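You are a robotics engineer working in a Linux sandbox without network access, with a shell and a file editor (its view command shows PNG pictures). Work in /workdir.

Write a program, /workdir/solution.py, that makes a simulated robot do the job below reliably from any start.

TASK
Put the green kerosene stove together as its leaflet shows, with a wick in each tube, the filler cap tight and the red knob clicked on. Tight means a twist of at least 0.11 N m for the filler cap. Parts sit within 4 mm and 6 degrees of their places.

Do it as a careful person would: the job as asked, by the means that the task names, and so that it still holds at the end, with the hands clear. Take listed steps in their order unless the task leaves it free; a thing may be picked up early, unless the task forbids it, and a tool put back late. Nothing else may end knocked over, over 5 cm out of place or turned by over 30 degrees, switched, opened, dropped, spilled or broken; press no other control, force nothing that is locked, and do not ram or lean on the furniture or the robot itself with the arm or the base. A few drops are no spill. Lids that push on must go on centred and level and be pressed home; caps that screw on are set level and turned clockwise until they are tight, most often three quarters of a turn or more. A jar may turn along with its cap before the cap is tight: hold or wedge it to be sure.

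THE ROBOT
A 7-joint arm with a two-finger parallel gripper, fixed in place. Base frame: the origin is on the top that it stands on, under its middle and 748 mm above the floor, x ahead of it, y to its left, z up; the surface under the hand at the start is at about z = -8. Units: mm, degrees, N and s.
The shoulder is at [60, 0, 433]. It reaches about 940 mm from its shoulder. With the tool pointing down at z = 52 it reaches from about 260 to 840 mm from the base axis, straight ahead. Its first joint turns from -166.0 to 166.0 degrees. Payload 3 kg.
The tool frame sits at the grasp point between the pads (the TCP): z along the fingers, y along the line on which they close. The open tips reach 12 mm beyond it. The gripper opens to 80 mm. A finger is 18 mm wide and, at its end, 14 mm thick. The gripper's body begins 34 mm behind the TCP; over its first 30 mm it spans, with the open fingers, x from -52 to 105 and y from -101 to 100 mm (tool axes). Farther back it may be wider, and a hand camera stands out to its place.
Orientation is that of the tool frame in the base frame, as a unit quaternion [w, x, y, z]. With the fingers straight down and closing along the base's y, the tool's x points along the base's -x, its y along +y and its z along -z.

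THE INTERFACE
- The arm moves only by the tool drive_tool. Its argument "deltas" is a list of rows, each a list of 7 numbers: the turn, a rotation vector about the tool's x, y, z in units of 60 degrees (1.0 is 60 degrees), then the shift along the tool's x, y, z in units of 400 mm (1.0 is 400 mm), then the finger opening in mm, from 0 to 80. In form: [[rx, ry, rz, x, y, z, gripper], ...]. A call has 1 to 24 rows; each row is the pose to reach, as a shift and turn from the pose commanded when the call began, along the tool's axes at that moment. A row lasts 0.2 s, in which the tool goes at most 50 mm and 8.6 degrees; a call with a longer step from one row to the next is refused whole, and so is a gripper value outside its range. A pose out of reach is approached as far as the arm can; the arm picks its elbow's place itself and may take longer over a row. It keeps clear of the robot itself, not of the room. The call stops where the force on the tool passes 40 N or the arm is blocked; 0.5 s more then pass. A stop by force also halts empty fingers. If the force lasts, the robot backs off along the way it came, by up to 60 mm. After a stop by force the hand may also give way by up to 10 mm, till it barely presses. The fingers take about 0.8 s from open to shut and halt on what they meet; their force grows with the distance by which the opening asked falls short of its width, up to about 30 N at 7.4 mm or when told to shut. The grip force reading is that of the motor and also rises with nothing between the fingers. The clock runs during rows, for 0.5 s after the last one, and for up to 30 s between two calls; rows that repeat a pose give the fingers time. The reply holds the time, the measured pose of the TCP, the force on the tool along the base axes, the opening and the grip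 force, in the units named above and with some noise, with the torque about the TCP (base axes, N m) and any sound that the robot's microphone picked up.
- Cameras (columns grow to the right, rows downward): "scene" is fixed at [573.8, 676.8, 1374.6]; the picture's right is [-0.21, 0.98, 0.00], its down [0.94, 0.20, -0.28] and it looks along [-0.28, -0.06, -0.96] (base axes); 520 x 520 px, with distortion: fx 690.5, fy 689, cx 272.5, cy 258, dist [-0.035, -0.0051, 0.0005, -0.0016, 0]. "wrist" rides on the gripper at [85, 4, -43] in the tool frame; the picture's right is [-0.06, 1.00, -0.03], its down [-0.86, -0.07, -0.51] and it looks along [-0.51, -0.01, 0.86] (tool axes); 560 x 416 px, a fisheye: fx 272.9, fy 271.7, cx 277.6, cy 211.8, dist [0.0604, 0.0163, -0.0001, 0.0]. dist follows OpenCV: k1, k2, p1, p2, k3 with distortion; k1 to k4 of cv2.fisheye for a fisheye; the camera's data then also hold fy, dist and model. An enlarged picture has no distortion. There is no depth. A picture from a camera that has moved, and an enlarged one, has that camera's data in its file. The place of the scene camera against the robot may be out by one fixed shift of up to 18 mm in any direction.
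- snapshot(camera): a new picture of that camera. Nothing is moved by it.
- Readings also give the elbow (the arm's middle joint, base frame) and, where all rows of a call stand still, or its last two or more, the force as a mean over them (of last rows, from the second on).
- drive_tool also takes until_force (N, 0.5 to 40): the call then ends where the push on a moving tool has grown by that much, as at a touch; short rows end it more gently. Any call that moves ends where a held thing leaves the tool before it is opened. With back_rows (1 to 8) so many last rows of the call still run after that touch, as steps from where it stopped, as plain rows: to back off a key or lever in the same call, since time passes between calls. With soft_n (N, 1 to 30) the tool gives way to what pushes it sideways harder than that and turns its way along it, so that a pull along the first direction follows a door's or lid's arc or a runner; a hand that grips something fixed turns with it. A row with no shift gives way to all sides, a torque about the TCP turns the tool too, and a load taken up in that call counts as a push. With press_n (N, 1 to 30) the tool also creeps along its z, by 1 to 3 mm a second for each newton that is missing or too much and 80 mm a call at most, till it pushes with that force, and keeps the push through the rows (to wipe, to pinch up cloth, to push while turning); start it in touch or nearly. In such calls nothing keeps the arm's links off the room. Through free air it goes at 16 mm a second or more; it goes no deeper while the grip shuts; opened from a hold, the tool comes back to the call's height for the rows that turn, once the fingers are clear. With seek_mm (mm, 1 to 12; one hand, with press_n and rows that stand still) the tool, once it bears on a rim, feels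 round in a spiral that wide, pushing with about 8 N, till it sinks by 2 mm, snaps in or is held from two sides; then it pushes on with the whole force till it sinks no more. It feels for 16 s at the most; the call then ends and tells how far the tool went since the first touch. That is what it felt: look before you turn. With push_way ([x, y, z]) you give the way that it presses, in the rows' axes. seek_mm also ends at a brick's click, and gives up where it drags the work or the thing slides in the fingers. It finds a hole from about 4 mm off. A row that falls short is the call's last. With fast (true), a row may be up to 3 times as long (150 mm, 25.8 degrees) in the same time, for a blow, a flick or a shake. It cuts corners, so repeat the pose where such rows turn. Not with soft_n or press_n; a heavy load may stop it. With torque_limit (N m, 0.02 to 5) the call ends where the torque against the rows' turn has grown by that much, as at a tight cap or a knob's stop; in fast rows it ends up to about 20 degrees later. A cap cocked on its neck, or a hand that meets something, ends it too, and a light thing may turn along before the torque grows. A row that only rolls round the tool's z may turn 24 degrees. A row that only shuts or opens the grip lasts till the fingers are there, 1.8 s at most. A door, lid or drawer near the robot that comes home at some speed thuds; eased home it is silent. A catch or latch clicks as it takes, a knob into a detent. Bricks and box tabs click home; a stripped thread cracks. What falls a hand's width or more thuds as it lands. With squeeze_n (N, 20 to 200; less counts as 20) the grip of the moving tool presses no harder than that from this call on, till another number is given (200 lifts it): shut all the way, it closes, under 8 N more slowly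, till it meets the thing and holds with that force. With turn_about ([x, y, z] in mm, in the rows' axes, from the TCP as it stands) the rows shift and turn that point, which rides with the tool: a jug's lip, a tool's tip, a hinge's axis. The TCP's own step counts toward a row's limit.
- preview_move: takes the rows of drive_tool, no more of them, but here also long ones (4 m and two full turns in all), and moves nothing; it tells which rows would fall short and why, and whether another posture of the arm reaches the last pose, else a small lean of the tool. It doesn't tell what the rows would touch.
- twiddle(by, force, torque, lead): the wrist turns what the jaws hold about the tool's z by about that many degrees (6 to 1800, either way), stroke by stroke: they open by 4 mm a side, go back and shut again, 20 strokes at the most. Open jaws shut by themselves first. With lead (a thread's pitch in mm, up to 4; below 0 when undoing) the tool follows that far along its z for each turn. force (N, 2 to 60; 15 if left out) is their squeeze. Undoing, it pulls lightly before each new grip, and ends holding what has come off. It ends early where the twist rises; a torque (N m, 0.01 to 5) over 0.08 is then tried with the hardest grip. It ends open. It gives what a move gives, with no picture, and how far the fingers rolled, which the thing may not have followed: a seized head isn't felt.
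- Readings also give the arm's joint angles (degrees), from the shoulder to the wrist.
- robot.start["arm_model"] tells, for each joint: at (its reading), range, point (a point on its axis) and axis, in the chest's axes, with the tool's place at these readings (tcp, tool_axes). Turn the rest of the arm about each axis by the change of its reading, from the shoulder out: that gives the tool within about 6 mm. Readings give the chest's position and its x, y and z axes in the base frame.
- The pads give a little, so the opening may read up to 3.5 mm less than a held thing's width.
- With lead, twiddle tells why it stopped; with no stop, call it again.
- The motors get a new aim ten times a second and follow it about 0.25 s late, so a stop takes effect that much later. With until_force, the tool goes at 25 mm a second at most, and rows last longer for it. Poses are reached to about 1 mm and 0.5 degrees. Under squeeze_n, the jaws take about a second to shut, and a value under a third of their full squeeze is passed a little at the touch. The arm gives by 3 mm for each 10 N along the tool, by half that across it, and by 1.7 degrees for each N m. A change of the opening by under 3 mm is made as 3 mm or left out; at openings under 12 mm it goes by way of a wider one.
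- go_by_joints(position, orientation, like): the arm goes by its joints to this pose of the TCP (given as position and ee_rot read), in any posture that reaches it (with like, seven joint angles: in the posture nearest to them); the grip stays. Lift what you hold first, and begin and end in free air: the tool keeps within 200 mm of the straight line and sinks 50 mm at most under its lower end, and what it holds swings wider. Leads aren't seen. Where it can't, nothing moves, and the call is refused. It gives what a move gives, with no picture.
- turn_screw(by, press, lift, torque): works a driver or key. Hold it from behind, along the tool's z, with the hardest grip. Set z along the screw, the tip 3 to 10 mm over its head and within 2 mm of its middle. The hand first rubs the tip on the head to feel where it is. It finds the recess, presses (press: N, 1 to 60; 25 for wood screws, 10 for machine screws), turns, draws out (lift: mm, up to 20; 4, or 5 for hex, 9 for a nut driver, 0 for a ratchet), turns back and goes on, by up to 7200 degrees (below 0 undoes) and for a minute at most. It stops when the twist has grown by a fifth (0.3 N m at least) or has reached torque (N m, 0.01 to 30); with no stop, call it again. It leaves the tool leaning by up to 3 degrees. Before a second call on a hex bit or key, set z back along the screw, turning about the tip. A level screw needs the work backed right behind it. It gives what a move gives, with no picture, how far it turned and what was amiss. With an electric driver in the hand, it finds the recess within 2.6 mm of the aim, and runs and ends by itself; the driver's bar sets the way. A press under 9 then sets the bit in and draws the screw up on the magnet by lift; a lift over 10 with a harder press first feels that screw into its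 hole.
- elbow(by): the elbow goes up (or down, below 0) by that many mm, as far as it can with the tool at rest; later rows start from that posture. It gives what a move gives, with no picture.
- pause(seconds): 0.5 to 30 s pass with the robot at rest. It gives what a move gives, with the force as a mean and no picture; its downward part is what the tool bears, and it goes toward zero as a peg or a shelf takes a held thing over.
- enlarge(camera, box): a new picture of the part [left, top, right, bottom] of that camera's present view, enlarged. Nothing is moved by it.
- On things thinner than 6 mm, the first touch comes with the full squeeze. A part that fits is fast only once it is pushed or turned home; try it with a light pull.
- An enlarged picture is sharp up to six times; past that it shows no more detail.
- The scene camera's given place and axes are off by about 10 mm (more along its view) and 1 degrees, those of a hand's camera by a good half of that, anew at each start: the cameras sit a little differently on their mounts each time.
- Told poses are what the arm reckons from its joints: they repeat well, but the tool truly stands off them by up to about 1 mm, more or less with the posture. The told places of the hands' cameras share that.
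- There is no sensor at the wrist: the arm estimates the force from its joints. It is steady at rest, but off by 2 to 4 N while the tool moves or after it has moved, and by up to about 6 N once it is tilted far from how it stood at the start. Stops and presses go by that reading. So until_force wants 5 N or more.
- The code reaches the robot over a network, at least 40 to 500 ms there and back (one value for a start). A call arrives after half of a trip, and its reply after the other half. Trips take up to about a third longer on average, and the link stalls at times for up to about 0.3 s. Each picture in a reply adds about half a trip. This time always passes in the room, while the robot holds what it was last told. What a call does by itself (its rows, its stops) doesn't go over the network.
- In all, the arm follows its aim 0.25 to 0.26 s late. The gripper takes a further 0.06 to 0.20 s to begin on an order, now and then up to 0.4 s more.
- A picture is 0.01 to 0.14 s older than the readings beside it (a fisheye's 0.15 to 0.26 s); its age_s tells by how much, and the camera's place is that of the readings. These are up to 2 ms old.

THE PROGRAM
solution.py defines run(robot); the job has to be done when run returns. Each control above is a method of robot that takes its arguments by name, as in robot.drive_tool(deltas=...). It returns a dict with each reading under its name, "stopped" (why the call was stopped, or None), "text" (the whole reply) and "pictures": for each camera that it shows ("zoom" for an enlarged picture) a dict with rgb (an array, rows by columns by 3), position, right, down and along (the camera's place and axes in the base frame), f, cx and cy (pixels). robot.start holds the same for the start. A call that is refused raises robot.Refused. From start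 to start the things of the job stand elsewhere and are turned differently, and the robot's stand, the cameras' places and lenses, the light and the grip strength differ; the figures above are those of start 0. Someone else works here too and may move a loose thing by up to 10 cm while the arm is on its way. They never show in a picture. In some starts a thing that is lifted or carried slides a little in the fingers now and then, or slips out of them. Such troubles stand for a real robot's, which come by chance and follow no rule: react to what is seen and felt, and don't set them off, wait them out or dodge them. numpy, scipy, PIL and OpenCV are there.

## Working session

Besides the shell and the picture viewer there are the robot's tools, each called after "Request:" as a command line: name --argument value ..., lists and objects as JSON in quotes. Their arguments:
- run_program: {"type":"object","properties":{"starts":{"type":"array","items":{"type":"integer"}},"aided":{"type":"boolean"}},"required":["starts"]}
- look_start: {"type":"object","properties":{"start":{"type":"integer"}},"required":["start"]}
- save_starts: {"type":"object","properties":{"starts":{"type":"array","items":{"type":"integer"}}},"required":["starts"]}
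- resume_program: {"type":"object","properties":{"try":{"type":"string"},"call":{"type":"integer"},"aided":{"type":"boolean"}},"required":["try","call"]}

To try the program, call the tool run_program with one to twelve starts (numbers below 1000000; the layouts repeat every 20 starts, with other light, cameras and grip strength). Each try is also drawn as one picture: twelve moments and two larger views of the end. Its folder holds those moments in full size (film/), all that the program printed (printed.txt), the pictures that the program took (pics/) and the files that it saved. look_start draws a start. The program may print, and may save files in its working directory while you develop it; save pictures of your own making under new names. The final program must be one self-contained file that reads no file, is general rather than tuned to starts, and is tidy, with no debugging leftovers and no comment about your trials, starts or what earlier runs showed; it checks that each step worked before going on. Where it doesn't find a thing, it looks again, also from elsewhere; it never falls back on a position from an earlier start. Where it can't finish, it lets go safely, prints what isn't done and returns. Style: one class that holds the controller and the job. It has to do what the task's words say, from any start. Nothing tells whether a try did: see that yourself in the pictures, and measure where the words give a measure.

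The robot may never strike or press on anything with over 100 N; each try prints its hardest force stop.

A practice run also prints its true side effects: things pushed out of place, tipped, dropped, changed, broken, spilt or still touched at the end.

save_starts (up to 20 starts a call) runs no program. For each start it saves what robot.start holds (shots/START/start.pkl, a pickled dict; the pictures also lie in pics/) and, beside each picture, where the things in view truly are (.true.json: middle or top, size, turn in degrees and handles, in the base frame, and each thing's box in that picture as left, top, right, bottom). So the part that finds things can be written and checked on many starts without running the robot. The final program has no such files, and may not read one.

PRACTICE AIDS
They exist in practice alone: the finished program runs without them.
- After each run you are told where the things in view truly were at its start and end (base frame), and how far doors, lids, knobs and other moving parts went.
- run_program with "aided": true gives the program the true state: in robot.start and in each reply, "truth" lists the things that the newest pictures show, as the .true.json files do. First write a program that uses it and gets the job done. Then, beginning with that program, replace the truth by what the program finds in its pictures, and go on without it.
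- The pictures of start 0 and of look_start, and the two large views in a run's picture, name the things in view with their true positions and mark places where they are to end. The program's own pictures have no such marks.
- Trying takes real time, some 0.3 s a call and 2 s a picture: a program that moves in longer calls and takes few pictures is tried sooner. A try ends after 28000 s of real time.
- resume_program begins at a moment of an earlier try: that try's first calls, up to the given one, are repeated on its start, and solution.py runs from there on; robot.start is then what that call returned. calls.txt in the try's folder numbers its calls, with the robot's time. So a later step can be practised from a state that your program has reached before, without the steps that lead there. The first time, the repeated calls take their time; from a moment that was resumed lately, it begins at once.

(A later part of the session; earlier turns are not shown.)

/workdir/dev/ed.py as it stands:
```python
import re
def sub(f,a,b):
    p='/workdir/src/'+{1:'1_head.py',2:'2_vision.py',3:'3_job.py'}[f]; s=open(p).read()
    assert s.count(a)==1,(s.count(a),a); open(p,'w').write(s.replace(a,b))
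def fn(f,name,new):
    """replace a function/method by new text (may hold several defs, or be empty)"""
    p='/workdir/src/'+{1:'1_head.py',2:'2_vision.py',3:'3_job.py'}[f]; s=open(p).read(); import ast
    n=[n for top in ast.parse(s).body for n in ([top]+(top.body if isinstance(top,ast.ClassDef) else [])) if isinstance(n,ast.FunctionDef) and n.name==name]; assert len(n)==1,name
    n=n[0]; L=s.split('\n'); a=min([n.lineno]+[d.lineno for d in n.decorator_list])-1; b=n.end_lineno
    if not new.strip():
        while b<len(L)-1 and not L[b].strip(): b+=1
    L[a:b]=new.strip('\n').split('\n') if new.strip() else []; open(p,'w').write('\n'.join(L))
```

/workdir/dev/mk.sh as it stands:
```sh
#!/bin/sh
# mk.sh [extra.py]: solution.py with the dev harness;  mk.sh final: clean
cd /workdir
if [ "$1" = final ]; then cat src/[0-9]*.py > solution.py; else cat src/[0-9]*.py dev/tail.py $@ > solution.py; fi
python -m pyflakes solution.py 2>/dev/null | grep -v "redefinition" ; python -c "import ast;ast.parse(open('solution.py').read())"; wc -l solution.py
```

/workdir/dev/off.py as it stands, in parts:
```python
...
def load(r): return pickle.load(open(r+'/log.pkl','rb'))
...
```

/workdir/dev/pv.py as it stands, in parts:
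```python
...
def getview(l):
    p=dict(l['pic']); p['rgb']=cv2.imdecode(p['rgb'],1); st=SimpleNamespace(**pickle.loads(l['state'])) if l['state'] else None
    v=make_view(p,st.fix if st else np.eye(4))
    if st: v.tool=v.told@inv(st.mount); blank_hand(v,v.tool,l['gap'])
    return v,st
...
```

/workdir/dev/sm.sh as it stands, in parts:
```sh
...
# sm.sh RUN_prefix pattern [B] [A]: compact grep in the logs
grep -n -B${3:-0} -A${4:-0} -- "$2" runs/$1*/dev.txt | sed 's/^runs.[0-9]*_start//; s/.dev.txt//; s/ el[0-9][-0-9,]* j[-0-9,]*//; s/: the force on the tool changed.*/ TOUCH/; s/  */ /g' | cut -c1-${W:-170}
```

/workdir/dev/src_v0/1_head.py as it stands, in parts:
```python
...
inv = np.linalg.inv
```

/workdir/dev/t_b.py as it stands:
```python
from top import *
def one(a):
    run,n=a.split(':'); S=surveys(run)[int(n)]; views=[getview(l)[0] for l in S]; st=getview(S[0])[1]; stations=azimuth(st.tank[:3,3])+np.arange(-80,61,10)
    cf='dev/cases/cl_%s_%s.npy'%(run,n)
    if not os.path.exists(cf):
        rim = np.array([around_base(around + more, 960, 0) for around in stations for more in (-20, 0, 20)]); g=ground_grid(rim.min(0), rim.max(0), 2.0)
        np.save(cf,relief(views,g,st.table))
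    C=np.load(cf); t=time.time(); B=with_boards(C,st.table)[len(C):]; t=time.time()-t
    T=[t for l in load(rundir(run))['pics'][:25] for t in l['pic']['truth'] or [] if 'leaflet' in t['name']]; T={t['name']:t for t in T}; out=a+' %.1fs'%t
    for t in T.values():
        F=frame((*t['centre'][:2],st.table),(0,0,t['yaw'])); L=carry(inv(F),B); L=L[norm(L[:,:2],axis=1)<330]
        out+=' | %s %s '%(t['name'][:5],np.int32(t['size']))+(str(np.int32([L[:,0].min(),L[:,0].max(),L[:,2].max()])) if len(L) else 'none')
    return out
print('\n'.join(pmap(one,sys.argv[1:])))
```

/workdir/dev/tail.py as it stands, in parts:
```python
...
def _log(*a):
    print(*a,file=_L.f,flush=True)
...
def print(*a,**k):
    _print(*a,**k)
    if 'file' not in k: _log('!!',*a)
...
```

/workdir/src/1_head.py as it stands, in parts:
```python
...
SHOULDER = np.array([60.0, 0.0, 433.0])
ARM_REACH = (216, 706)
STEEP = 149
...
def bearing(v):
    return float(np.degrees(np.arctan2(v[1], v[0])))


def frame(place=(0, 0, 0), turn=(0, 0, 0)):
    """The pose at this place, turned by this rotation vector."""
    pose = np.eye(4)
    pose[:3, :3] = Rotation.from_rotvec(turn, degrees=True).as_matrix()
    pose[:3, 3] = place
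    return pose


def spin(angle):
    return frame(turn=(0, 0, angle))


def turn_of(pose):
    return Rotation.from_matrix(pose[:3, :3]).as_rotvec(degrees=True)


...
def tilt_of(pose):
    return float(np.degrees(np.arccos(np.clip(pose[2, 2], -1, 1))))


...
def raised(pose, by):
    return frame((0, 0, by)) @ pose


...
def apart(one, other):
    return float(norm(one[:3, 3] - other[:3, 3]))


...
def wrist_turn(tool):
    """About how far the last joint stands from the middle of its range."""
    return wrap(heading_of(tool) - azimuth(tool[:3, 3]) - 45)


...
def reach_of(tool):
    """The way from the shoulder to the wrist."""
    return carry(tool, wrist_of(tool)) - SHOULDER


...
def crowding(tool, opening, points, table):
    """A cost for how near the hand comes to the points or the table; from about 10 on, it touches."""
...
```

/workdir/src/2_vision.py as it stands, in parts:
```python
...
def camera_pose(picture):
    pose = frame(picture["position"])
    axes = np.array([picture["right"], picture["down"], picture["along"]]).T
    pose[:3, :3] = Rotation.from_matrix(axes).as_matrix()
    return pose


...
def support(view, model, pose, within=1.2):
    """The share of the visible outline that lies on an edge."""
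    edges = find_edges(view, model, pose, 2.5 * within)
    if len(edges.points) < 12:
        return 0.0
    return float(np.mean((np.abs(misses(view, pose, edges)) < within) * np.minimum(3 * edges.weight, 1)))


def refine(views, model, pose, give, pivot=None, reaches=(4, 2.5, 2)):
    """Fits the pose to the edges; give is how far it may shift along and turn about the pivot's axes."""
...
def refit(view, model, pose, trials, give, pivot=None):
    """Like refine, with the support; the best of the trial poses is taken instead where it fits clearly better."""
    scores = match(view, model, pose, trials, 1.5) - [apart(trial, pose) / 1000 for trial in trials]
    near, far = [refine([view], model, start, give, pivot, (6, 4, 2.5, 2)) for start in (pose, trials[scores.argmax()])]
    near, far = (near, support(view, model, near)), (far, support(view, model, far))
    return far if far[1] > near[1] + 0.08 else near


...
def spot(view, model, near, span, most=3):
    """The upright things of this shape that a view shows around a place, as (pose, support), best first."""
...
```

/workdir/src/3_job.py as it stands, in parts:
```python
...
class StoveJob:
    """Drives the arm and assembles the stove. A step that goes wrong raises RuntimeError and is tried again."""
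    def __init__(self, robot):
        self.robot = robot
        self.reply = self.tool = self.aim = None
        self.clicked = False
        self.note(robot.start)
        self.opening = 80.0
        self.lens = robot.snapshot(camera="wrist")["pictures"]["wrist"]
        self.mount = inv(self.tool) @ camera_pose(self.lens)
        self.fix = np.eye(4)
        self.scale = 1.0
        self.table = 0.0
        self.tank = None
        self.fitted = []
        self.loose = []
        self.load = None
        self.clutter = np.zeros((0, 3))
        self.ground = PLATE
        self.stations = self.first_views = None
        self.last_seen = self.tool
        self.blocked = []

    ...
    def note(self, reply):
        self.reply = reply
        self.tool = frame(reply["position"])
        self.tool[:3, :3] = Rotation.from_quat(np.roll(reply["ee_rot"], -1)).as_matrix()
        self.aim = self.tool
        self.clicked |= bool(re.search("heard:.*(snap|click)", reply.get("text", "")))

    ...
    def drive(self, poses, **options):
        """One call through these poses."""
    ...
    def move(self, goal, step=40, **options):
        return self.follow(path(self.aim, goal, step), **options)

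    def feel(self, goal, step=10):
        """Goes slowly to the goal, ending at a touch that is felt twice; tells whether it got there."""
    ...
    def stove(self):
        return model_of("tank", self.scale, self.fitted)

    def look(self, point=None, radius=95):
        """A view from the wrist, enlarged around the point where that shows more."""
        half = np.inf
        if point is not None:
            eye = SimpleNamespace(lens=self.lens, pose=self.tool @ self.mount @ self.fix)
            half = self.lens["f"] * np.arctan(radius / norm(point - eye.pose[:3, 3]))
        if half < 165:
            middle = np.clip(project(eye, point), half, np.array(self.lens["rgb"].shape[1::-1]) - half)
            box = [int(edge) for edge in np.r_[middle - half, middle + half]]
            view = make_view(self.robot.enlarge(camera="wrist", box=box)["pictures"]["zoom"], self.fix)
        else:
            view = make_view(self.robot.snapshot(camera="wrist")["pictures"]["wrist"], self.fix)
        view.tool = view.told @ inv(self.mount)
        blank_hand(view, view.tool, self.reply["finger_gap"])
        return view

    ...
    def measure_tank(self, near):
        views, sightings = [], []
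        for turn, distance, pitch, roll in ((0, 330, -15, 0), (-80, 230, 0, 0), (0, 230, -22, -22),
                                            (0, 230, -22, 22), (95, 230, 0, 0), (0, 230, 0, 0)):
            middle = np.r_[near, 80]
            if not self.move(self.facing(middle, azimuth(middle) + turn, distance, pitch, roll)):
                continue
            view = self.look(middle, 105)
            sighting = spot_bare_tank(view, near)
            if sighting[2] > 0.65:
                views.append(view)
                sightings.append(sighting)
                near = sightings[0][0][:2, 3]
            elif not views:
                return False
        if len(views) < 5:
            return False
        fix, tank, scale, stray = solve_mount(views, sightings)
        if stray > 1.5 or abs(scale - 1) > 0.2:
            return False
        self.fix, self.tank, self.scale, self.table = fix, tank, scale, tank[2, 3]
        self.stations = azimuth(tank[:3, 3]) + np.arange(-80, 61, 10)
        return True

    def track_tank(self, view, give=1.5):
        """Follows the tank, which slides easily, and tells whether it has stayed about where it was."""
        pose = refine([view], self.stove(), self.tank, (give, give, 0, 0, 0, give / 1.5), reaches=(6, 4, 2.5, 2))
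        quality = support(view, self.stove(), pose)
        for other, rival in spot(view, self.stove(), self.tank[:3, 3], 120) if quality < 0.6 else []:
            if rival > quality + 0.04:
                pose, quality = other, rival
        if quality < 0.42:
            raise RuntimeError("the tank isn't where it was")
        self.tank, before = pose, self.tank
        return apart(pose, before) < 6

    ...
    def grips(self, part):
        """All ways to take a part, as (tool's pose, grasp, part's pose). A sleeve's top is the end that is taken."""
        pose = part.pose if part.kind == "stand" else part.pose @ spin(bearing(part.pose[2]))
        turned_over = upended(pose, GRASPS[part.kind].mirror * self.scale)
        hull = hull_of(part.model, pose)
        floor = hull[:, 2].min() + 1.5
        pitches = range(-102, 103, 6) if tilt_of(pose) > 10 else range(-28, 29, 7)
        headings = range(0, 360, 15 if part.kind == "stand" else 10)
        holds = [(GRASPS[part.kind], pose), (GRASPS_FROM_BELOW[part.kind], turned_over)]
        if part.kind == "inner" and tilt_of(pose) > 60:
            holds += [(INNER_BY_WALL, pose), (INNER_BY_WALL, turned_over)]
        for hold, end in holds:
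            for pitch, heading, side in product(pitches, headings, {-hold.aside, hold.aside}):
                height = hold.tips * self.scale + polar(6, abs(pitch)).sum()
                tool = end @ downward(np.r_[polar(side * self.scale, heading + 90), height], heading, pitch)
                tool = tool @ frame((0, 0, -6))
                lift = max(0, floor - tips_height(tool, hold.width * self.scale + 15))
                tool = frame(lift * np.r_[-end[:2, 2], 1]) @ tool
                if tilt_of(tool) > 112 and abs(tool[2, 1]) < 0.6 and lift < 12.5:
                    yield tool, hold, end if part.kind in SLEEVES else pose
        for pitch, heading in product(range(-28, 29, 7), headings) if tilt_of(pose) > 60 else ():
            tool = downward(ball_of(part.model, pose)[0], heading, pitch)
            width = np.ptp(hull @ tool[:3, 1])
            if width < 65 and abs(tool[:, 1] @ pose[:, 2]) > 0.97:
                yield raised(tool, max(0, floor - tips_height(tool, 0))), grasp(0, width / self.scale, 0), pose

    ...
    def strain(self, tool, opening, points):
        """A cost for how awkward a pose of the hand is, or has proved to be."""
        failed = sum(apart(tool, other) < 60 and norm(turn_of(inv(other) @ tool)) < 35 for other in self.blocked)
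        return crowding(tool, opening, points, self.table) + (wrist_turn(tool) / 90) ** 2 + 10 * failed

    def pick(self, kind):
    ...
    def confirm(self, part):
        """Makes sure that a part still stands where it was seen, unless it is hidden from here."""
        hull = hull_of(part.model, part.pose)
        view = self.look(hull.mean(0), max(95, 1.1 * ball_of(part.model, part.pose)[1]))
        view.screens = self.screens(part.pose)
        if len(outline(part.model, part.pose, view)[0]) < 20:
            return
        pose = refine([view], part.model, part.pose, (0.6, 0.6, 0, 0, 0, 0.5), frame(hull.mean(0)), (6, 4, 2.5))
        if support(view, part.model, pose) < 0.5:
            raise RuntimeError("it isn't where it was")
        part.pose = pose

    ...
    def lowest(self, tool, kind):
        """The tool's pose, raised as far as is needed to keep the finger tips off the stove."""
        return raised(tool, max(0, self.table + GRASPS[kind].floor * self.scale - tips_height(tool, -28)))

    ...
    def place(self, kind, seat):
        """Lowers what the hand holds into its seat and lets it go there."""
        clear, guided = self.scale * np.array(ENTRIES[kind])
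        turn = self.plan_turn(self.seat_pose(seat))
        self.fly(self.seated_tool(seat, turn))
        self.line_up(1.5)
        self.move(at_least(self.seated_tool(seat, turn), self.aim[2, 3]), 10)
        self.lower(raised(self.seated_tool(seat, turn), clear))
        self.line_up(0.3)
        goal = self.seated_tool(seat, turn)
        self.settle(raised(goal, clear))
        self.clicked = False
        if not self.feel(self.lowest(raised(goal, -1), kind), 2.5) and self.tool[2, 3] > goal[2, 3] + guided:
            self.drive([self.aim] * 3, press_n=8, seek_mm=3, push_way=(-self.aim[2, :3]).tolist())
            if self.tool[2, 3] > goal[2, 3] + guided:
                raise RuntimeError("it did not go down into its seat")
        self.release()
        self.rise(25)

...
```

Request:
run_program --starts '[301,58,54]' --aided true

```text
start 301: the program ran to its end; ended at 140 s after 45 calls; force stops 0; side effects: none; picture: runs/034_start301/film.png
truly, at the start (base frame, mm): stove tank middle [162.0, 479.0, 57.0], turned 52.0 degrees; stove wick middle [160.0, 705.0, 32.0], turned 44.0 degrees; stove wick middle [132.0, 673.0, 32.0], turned 178.0 degrees; stove wick middle [127.0, 733.0, 32.0], turned -177.0 degrees; stove wick middle [100.0, 700.0, 32.0], turned -159.0 degrees; stove wick middle [94.0, 760.0, 32.0], turned -47.0 degrees; stove wick middle [67.0, 727.0, 32.0], turned 28.0 degrees; inner flame sleeve middle [-26.0, 807.0, 41.0], turned -126.0 degrees; outer flame sleeve middle [-118.0, 710.0, 49.0], turned -145.0 degrees; flame spreader middle [523.0, 295.0, 12.0], turned -131.0 degrees; heat shield middle [-5.0, 604.0, 56.0], turned 144.0 degrees; pot stand middle [312.0, 249.0, 71.0], turned 177.0 degrees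; filler cap middle [441.0, 368.0, 6.0], turned 82.0 degrees; wick knob middle [247.0, 648.0, 7.0], turned -161.0 degrees; stove leaflet middle [-119.0, 430.0, 126.0], turned 137.0 degrees
truly, at the end (base frame, mm): stove tank middle [162.0, 479.0, 57.0], turned 52.0 degrees; stove wick middle [160.0, 705.0, 32.0], turned 44.0 degrees; stove wick middle [132.0, 673.0, 32.0], turned 178.0 degrees; stove wick middle [127.0, 733.0, 32.0], turned -177.0 degrees; stove wick middle [100.0, 700.0, 32.0], turned -159.0 degrees; stove wick middle [94.0, 760.0, 32.0], turned -47.0 degrees; stove wick middle [67.0, 727.0, 32.0], turned 28.0 degrees; inner flame sleeve middle [-26.0, 807.0, 41.0], turned -126.0 degrees; outer flame sleeve middle [-118.0, 710.0, 49.0], turned -145.0 degrees; flame spreader middle [523.0, 295.0, 12.0], turned -131.0 degrees; heat shield middle [-5.0, 604.0, 56.0], turned 144.0 degrees; pot stand middle [312.0, 249.0, 71.0], turned 177.0 degrees; filler cap middle [441.0, 368.0, 6.0], turned 82.0 degrees; wick knob middle [247.0, 648.0, 7.0], turned -161.0 degrees; stove leaflet middle [-119.0, 430.0, 126.0], turned 137.0 degrees; wick holder middle [113.0, 716.0, 11.0], turned 140.0 degrees

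start 58: the program ran to its end; ended at 157 s after 61 calls; force stops 0; side effects: none; picture: runs/034_start58/film.png
truly, at the start (base frame, mm): stove tank middle [239.0, 478.0, 56.0], turned 142.0 degrees; stove wick middle [215.0, 717.0, 32.0], turned 78.0 degrees; stove wick middle [182.0, 691.0, 32.0], turned -48.0 degrees; stove wick middle [189.0, 749.0, 32.0], turned -146.0 degrees; stove wick middle [157.0, 723.0, 32.0], turned -54.0 degrees; stove wick middle [163.0, 782.0, 32.0], turned 150.0 degrees; stove wick middle [131.0, 756.0, 32.0], turned 89.0 degrees; inner flame sleeve middle [74.0, 819.0, 41.0], turned 24.0 degrees; outer flame sleeve middle [-48.0, 674.0, 49.0], turned 148.0 degrees; flame spreader middle [593.0, 291.0, 13.0], turned 99.0 degrees; heat shield middle [62.0, 608.0, 56.0], turned 122.0 degrees; pot stand middle [403.0, 225.0, 70.0], turned 111.0 degrees; filler cap middle [571.0, 390.0, 7.0], turned -21.0 degrees; wick knob middle [496.0, 348.0, 8.0], turned -118.0 degrees; barrel lid middle [582.0, 199.0, 9.0], turned 77.0 degrees; plunger middle [526.0, 99.0, 57.0], turned 95.0 degrees
truly, at the end (base frame, mm): stove tank middle [239.0, 478.0, 56.0], turned 142.0 degrees; stove wick middle [215.0, 717.0, 32.0], turned 78.0 degrees; stove wick middle [182.0, 691.0, 32.0], turned -48.0 degrees; stove wick middle [189.0, 749.0, 32.0], turned -146.0 degrees; stove wick middle [157.0, 723.0, 32.0], turned -54.0 degrees; stove wick middle [163.0, 782.0, 32.0], turned 150.0 degrees; stove wick middle [131.0, 756.0, 32.0], turned 89.0 degrees; inner flame sleeve middle [74.0, 819.0, 41.0], turned 24.0 degrees; outer flame sleeve middle [-48.0, 674.0, 49.0], turned 148.0 degrees; flame spreader middle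 [593.0, 291.0, 13.0], turned 99.0 degrees; heat shield middle [62.0, 608.0, 56.0], turned 122.0 degrees; pot stand middle [403.0, 225.0, 70.0], turned 111.0 degrees; filler cap middle [571.0, 390.0, 7.0], turned -21.0 degrees; wick knob middle [496.0, 348.0, 8.0], turned -118.0 degrees; stove leaflet middle [-42.0, 404.0, 130.0], turned 136.0 degrees; wick holder middle [173.0, 736.0, 12.0], turned 128.0 degrees

start 54: the program ran to its end; ended at 141 s after 46 calls; force stops 0; side effects: none; picture: runs/034_start54/film.png
truly, at the start (base frame, mm): stove tank middle [453.0, -123.0, 60.0], turned 70.0 degrees; stove wick middle [669.0, -14.0, 34.0], turned 99.0 degrees; stove wick middle [638.0, 17.0, 34.0], turned 88.0 degrees; stove wick middle [700.0, 17.0, 34.0], turned -6.0 degrees; stove wick middle [669.0, 48.0, 34.0], turned 118.0 degrees; stove wick middle [731.0, 48.0, 34.0], turned 46.0 degrees; stove wick middle [700.0, 79.0, 34.0], turned -47.0 degrees; inner flame sleeve middle [833.0, 135.0, 44.0], turned -53.0 degrees; outer flame sleeve middle [730.0, 191.0, 52.0], turned -71.0 degrees; flame spreader middle [382.0, -406.0, 14.0], turned 61.0 degrees; heat shield middle [576.0, 100.0, 59.0], turned -114.0 degrees; pot stand middle [245.0, -252.0, 74.0], turned 55.0 degrees; filler cap middle [291.0, -83.0, 8.0], turned 53.0 degrees; wick knob middle [436.0, -310.0, 9.0], turned -137.0 degrees; stove leaflet middle [408.0, 236.0, 123.0], turned 57.0 degrees; wick holder middle [684.0, 32.0, 13.0], turned 45.0 degrees
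truly, at the end (base frame, mm): stove tank middle [453.0, -123.0, 60.0], turned 70.0 degrees; stove wick middle [669.0, -14.0, 34.0], turned 99.0 degrees; stove wick middle [638.0, 17.0, 34.0], turned 88.0 degrees; stove wick middle [700.0, 17.0, 34.0], turned -6.0 degrees; stove wick middle [669.0, 48.0, 34.0], turned 118.0 degrees; stove wick middle [731.0, 48.0, 34.0], turned 46.0 degrees; stove wick middle [700.0, 79.0, 34.0], turned -47.0 degrees; inner flame sleeve middle [833.0, 135.0, 44.0], turned -53.0 degrees; outer flame sleeve middle [730.0, 191.0, 52.0], turned -71.0 degrees; flame spreader middle [382.0, -406.0, 14.0], turned 61.0 degrees; heat shield middle [576.0, 100.0, 59.0], turned -114.0 degrees; pot stand middle [245.0, -252.0, 74.0], turned 55.0 degrees; filler cap middle [291.0, -83.0, 8.0], turned 53.0 degrees; wick knob middle [436.0, -310.0, 9.0], turned -137.0 degrees; wick holder middle [684.0, 32.0, 13.0], turned 45.0 degrees; stove leaflet middle [408.0, 236.0, 123.0], turned 57.0 degrees
```

```bash
cd /workdir; for s in 301 58 54; do grep "CAL\|DRIFT" runs/034_start$s/dev.txt | sed 's/DRIFT //' | tr '\n' '|' | sed 's/\(stray [0-9.]*\)|/\1\n/g'; done
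```

```text
0.33 0.21|0.83 0.10|0.67 0.07|0.76 0.12|0.79 0.14|0.44 0.13|0.50 0.11|CAL fix [ 2.5 -0.9 -9.8] 0.21 -0.46 -0.01 err [-0.6 -0.2  2.5] size 0.9 stray 0.89
1.10 0.12|0.69 0.08|0.71 0.11|0.50 0.12|0.51 0.13|0.87 0.14|0.84 0.08|CAL fix [ 2.5 -0.8 -9.3] 0.24 -0.47 -0.00 err [-0.6 -0.1  3. ] size 0.3 stray 0.99
0.71 0.17|0.52 0.10|0.78 0.04|0.71 0.19|0.64 0.22|0.86 0.12|0.53 0.03|CAL fix [ 2.6 -1.  -8.6] 0.22 -0.48 0.03 err [-0.4 -0.1  2.5] size 0.2 stray 0.98
0.56 0.17|0.26 0.12|0.47 0.13|0.30 0.04|0.43 0.10|0.32 0.21|0.34 0.08|CAL fix [-2.2  4.4  4.2] -0.01 0.37 -0.47 err [-1.1 -0.3 -2.4] size -0.2 stray 1.51
0.30 0.07|0.31 0.14|0.44 0.07|0.36 0.09|0.45 0.12|0.11 0.15|0.46 0.12|CAL fix [-2.1  4.7  4.3] -0.01 0.36 -0.50 err [-0.8 -0.4 -0.8] size -1.4 stray 1.11
0.31 0.17|0.23 0.13|0.38 0.22|0.14 0.13|0.29 0.12|0.18 0.11|0.40 0.30|CAL fix [-1.7  5.1  3.4] -0.02 0.42 -0.55 err [-1.1 -0.4 -0.6] size -0.7 stray 1.03
0.42 0.16|0.39 0.09|0.31 0.23|0.20 0.06|0.46 0.32|0.38 0.10|0.26 0.14|CAL fix [-1.8  5.3  2.6] -0.01 0.41 -0.53 err [-0.9 -0.3 -0.8] size 0.0 stray 1.07
0.17 0.14|0.18 0.17|0.41 0.18|0.62 0.17|0.37 0.08|0.47 0.17|0.31 0.13|CAL fix [0.3 0.3 1.9] -1.07 0.44 0.00 err [-0.  -0.1  1.4] size 0.9 stray 0.93
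0.53 0.06|0.27 0.16|0.52 0.16|0.52 0.21|0.20 0.09|0.24 0.16|0.32 0.18|CAL fix [ 0.3 -0.3  1.8] -1.06 0.44 -0.01 err [-0.4 -0.1  0.9] size 1.2 stray 1.07
0.09 0.17|0.40 0.08|0.39 0.06|0.41 0.10|0.22 0.18|0.35 0.19|0.23 0.16|CAL fix [ 0.1 -0.2  2.4] -1.06 0.43 0.01 err [-0.  -0.2  0.8] size 0.9 stray 0.62
```

```bash
cd /workdir; cat > dev/x7.py <<'EOF'
def _main(j):
    np.set_printoptions(precision=2); r=j.robot.r
    def tl(x):
        T=frame(x['position']); T[:3,:3]=Rotation.from_quat(np.roll(x['ee_rot'],-1)).as_matrix(); return T
    def sh(T): return '%s %s'%(T[:3,3],turn_of(T))
    M0=inv(tl(r.start))@camera_pose(r.start['pictures']['wrist']); _log('start mount vs used',sh(M0@inv(j.mount)))
    x=r.snapshot(camera='wrist'); _log([k for k in x], {k:v for k,v in x['pictures']['wrist'].items() if k in('position','right')})
    g=j.tool
    for k,d in enumerate(((60,0,0),(-60,0,0),(0,60,0),(0,-60,0))):
        j.move(frame(d)@g); j.move(g); _log('reply',sh(inv(g)@j.tool))
        for n in range(3):
            x=r.enlarge(camera='wrist',box=[200,100,400,300]); c=camera_pose(x['pictures']['zoom'])
            _log('   cam',sh(inv(g)@c@inv(M0)),'| read',sh(inv(g)@tl(x)) if 'position' in x else '')
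        for n in range(2): _log('   pause',sh(inv(g)@tl(r.pause(seconds=0.5))))
EOF
dev/mk.sh dev/x7.py
```

```text
1641 solution.py
```

Request:
run_program --starts '[301]' --aided true

```text
start 301: the program ran to its end; ended at 34 s after 30 calls; force stops 0; side effects: none; picture: runs/035_start301/film.png
truly, at the start (base frame, mm): stove tank middle [162.0, 479.0, 57.0], turned 52.0 degrees; stove wick middle [160.0, 705.0, 32.0], turned 44.0 degrees; stove wick middle [132.0, 673.0, 32.0], turned 178.0 degrees; stove wick middle [127.0, 733.0, 32.0], turned -177.0 degrees; stove wick middle [100.0, 700.0, 32.0], turned -159.0 degrees; stove wick middle [94.0, 760.0, 32.0], turned -47.0 degrees; stove wick middle [67.0, 727.0, 32.0], turned 28.0 degrees; inner flame sleeve middle [-26.0, 807.0, 41.0], turned -126.0 degrees; outer flame sleeve middle [-118.0, 710.0, 49.0], turned -145.0 degrees; flame spreader middle [523.0, 295.0, 12.0], turned -131.0 degrees; heat shield middle [-5.0, 604.0, 56.0], turned 144.0 degrees; pot stand middle [312.0, 249.0, 71.0], turned 177.0 degrees; filler cap middle [441.0, 368.0, 6.0], turned 82.0 degrees; wick knob middle [247.0, 648.0, 7.0], turned -161.0 degrees; stove leaflet middle [-119.0, 430.0, 126.0], turned 137.0 degrees
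truly, at the end (base frame, mm): stove tank middle [162.0, 479.0, 57.0], turned 52.0 degrees; stove wick middle [160.0, 705.0, 32.0], turned 44.0 degrees; stove wick middle [132.0, 673.0, 32.0], turned 178.0 degrees; stove wick middle [127.0, 733.0, 32.0], turned -177.0 degrees; stove wick middle [100.0, 700.0, 32.0], turned -159.0 degrees; stove wick middle [94.0, 760.0, 32.0], turned -47.0 degrees; stove wick middle [67.0, 727.0, 32.0], turned 28.0 degrees; inner flame sleeve middle [-26.0, 807.0, 41.0], turned -126.0 degrees; outer flame sleeve middle [-118.0, 710.0, 49.0], turned -145.0 degrees; flame spreader middle [523.0, 295.0, 12.0], turned -131.0 degrees; heat shield middle [-5.0, 604.0, 56.0], turned 144.0 degrees; pot stand middle [312.0, 249.0, 71.0], turned 177.0 degrees; filler cap middle [441.0, 368.0, 6.0], turned 82.0 degrees; wick knob middle [247.0, 648.0, 7.0], turned -161.0 degrees; stove leaflet middle [-119.0, 430.0, 126.0], turned 137.0 degrees
```

```bash
cd /workdir; grep -v "follow" runs/035_start301/dev.txt | cut -c1-330
```

```text
start mount vs used [-0.4  -0.07 -0.1 ] [ 0.   -0.    0.04]
['stopped', 'text', 'taken', 'truth', 'pictures'] {'position': array([ 39. , 379.7, 391.4]), 'right': array([-0.  ,  1.  ,  0.02])}
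reply [0.7 0.1 0.1] [-0. -0. -0.]
   cam [0.51 0.01 0.12] [ 0.01  0.01 -0.01] | read 
   cam [0.41 0.01 0.21] [ 0.    0.01 -0.01] | read 
   cam [0.41 0.01 0.11] [ 0.    0.01 -0.01] | read 
   pause [0.4 0.2 0.1] [ 0.11  0.11 -0.  ]
   pause [0.4 0.2 0.1] [-0. -0. -0.]
reply [-0.7  0.1  0.5] [ 0.11  0.11 -0.  ]
   cam [-0.49 -0.21  0.31] [-0.    0.01  0.01] | read 
   cam [-0.39 -0.21  0.31] [0.   0.01 0.01] | read 
   cam [-0.39 -0.21  0.31] [0.   0.01 0.01] | read 
   pause [-0.4  0.1  0.4] [-0. -0. -0.]
   pause [-0.4  0.1  0.4] [-0. -0. -0.]
reply [-0.1 -0.5  0.2] [-0.    0.11 -0.  ]
   cam [ 0.1  -0.42  0.  ] [0.01 0.   0.01] | read 
   cam [ 0.1  -0.31  0.  ] [0. 0. 0.] | read 
   cam [ 0.1  -0.31  0.  ] [0. 0. 0.] | read 
   pause [-0.1 -0.2  0.1] [-0.    0.11 -0.  ]
   pause [-0.1 -0.2  0.1] [-0.    0.11 -0.  ]
reply [-0.    0.9   0.29] [-0. -0. -0.]
   cam [-0.19  0.41  0.31] [-0.01  0.01 -0.  ] | read 
   cam [-0.2   0.31  0.31] [-0.01  0.   -0.  ] | read 
   cam [-0.2   0.31  0.31] [ 0.    0.   -0.01] | read 
   pause [-0.1  0.6  0.2] [-0.11 -0.    0.  ]
   pause [-0.1  0.6  0.2] [-0.11 -0.    0.  ]
real 37.22209024429321 cpu 0.627338559
```

```bash
cd /workdir/dev && cat > p25.py <<'EOF'
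from ed import *
sub(1,'import re\n','import re\nimport time\n')
sub(1,'ARM_REACH = (216, 706)','ARM_REACH = (216, 716)')
sub(3,'''        self.note(robot.start)
''','''        self.note(robot.pause(seconds=1))
''')
sub(3,'''        """A view from the wrist, enlarged around the point where that shows more."""
''','''        """A view from the wrist once it is at rest, enlarged around the point where that shows more."""
        time.sleep(0.3)
''')
sub(3,'stray > 1.5','stray > 3')
sub(3,'''        for other, rival in spot(view, self.stove(), self.tank[:3, 3], 120) if quality < 0.6 else []:
            if rival > quality + 0.04:
                pose, quality = other, rival
''','''        for other, _ in spot(view, self.stove(), self.tank[:3, 3], 120) if quality < 0.6 else []:
            for alike in (other @ spin(angle) for angle in range(0, 360, 60)):
                rival = support(view, self.stove(), alike) - norm(turn_of(inv(self.tank) @ alike)) / 500
                if rival > quality + 0.04:
                    pose, quality = alike, rival
''')
sub(3,'''        pose = refine([view], part.model, part.pose, (0.6, 0.6, 0, 0, 0, 0.5), frame(hull.mean(0)), (6, 4, 2.5))
        if support(view, part.model, pose) < 0.5:
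''','''        trials = [frame(shift) @ part.pose for shift in product(*[np.arange(-5, 5.1, 0.5)] * 2, [0])]
        pose, quality = refit(view, part.model, part.pose, trials, (0.6, 0.6, 0, 0, 0, 0.5), frame(hull.mean(0)))
        if quality < 0.5:
''')
sub(3,'''        if not self.feel(self.lowest(raised(goal, -1), kind), 2.5) and self.tool[2, 3] > goal[2, 3] + guided:
            self.drive([self.aim] * 3, press_n=8, seek_mm=3, push_way=(-self.aim[2, :3]).tolist())
            if self.tool[2, 3] > goal[2, 3] + guided:
''','''        if not self.feel(self.lowest(raised(goal, -1), kind), 2.5):
            for options in ({}, {"seek_mm": 3}):
                if self.tool[2, 3] > goal[2, 3] + guided:
                    self.drive([self.aim] * 4, press_n=8, push_way=(-self.aim[2, :3]).tolist(), **options)
            if self.tool[2, 3] > goal[2, 3] + guided:
''')
sub(3,'if tilt_of(pose) > 10 else range(-28, 29, 7)','if tilt_of(pose) > 10 else range(-42, 43, 7)')
sub(3,'''        return crowding(tool, opening, points, self.table) + (wrist_turn(tool) / 90) ** 2 + 10 * failed
''','''        stretch = max(0, norm(reach_of(tool)) - ARM_REACH[1] + 14)
        return crowding(tool, opening, points, self.table) + (wrist_turn(tool) / 90) ** 2 + stretch + 10 * failed
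''')
EOF
python p25.py; cd ..; dev/mk.sh; grep -h "the tool went" runs/024*/dev.txt runs/033*/dev.txt | sed 's/.* g \([0-9.]*\) .*touch:/\1/' | tr '\n' ' '; cat dev/tb.sh; sed -n 1,40p dev/t_c.py
```

```text
1635 solution.py
23.9 [-3.5, 1.7, -0.7] 10.1 [0.2, -0.1, -30.5] stopped in row 3: it sank and bears again, or is held from two sides; the commanded pose is now the measured one 9.6 [-1.9, -3.6, 0.0] stopped in row 3: it sank and bears again, or is held from two sides; the commanded pose is now the measured one 10.0 [-0.2, -0.7, -30.0] stopped in row 3: it sank and bears again, or is held from two sides; the commanded pose is now the measured one 25.5 [0.1, -3.3, -0.4] 25.3 [1.6, -2.7, -1.7] 25.3 [-3.4, -0.3, -0.1] 25.3 [0.1, -3.0, -0.1] 25.3 [-2.0, -2.4, -1.4] 9.6 [-3.6, -4.1, -0.1] stopped in row 3: it sank and bears again, or is held from two sides; the commanded pose is now the measured one 24.0 [-3.9, 1.4, -0.3] 25.8 [0.2, -0.2, -7.9] stopped in row 3: it sank and bears again, or is held from two sides; the commanded pose is now the measured one 9.7 [-0.9, -0.3, -29.5] stopped in row 3: it sank and bears again, or is held from two sides; the commanded pose is now the measured one 9.9 [1.3, -0.1, 0.0] stopped in row 3: it sank and bears again, or is held from two sides; the commanded pose is now the measured one python dev/t_b.py $(ls dev/cases/cl_* | sed 's/.*cl_//; s/_\([0-9]\).npy/:\1/') $@ | sed 's/\[[0-9]* [0-9]* \([0-9]*\)\] /\1 /g; s/  */ /g; s/| press.*//; s/ [0-9.]*s | stove//; s/_start/_/' | tr '\n' ';'
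from pv import *
C=[]
for r in sorted(glob.glob('runs/020_*')):
    L=[l for l in load(r)['pics'] if 'case' in l]
    for kind in dict.fromkeys(l['case'][0] for l in L):
        ls=[l for l in L if l['case'][0]==kind]
        if len(ls)==4: pickle.dump(ls,open('dev/cases/%02d.pkl'%len(C),'wb')); C.append(ls)
ims=[]
for n,ls in enumerate(C):
    kind,t,hint,_=ls[0]['case']; v,st=getview(ls[0]); R=ball_of(model_of(kind,st.scale),frame())[1]
    u=project(v,t['centre']); h=int(1.5*(R+5)*v.lens['f']/norm(t['centre']-v.pose[:3,3])); im=cv2.resize(cv2.getRectSubPix(v.lens['rgb'][...,::-1].copy(),(2*h,2*h),tuple(np.clip(u,0,500).tolist())),(150,150),interpolation=cv2.INTER_AREA)
    cv2.putText(im,'%d %s %d'%(n,kind[:4],t['tilt']),(2,12),0,0.42,(0,255,255),1); ims.append(im)
mont(ims,9)
```

```bash
cd /workdir; cat > dev/t_tt.py <<'EOF'
from pv import *
def job(st):
    j=StoveJob.__new__(StoveJob); j.__dict__.update(vars(st)); return j
l=load('runs/033_start303')['pics'][43]; v,st=getview(l); v.screens=l['fits'][0][3]; j=job(st); print(j.track_tank(v),j.tank[:3,3],bearing(j.tank[:,0]))
L=load('runs/033_start301')['pics']
for i in (43,110,148,179,223):
    l=L[i]; v,st=getview(l); j=job(st); j.look=lambda *a:v; m,p,q,_=l['fits'][0]; part=min(j.loose,key=lambda x:apart(x.pose,p)); t=time.time()
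    try: j.confirm(part); print(i,q,support(v,m,part.pose),part.pose[:3,3]-p[:3,3],time.time()-t)
    except RuntimeError as e: print(i,e)
EOF
python dev/t_tt.py
```

```text
True [424.41 315.87  -8.89] 104.04886009320637
43 0.4009150266647339 0.9440677762031555 [4.4  1.56 0.  ] 0.13857316970825195
110 0.4482758641242981 0.9655172228813171 [ 0.72  0.81 -0.  ] 0.11533379554748535
148 0.47399193048477173 0.931034505367279 [0.82 1.55 0.  ] 0.11480140686035156
179 0.4679555296897888 0.9492619633674622 [ 1.83  0.07 -0.  ] 0.14699816703796387
223 it isn't where it was
```

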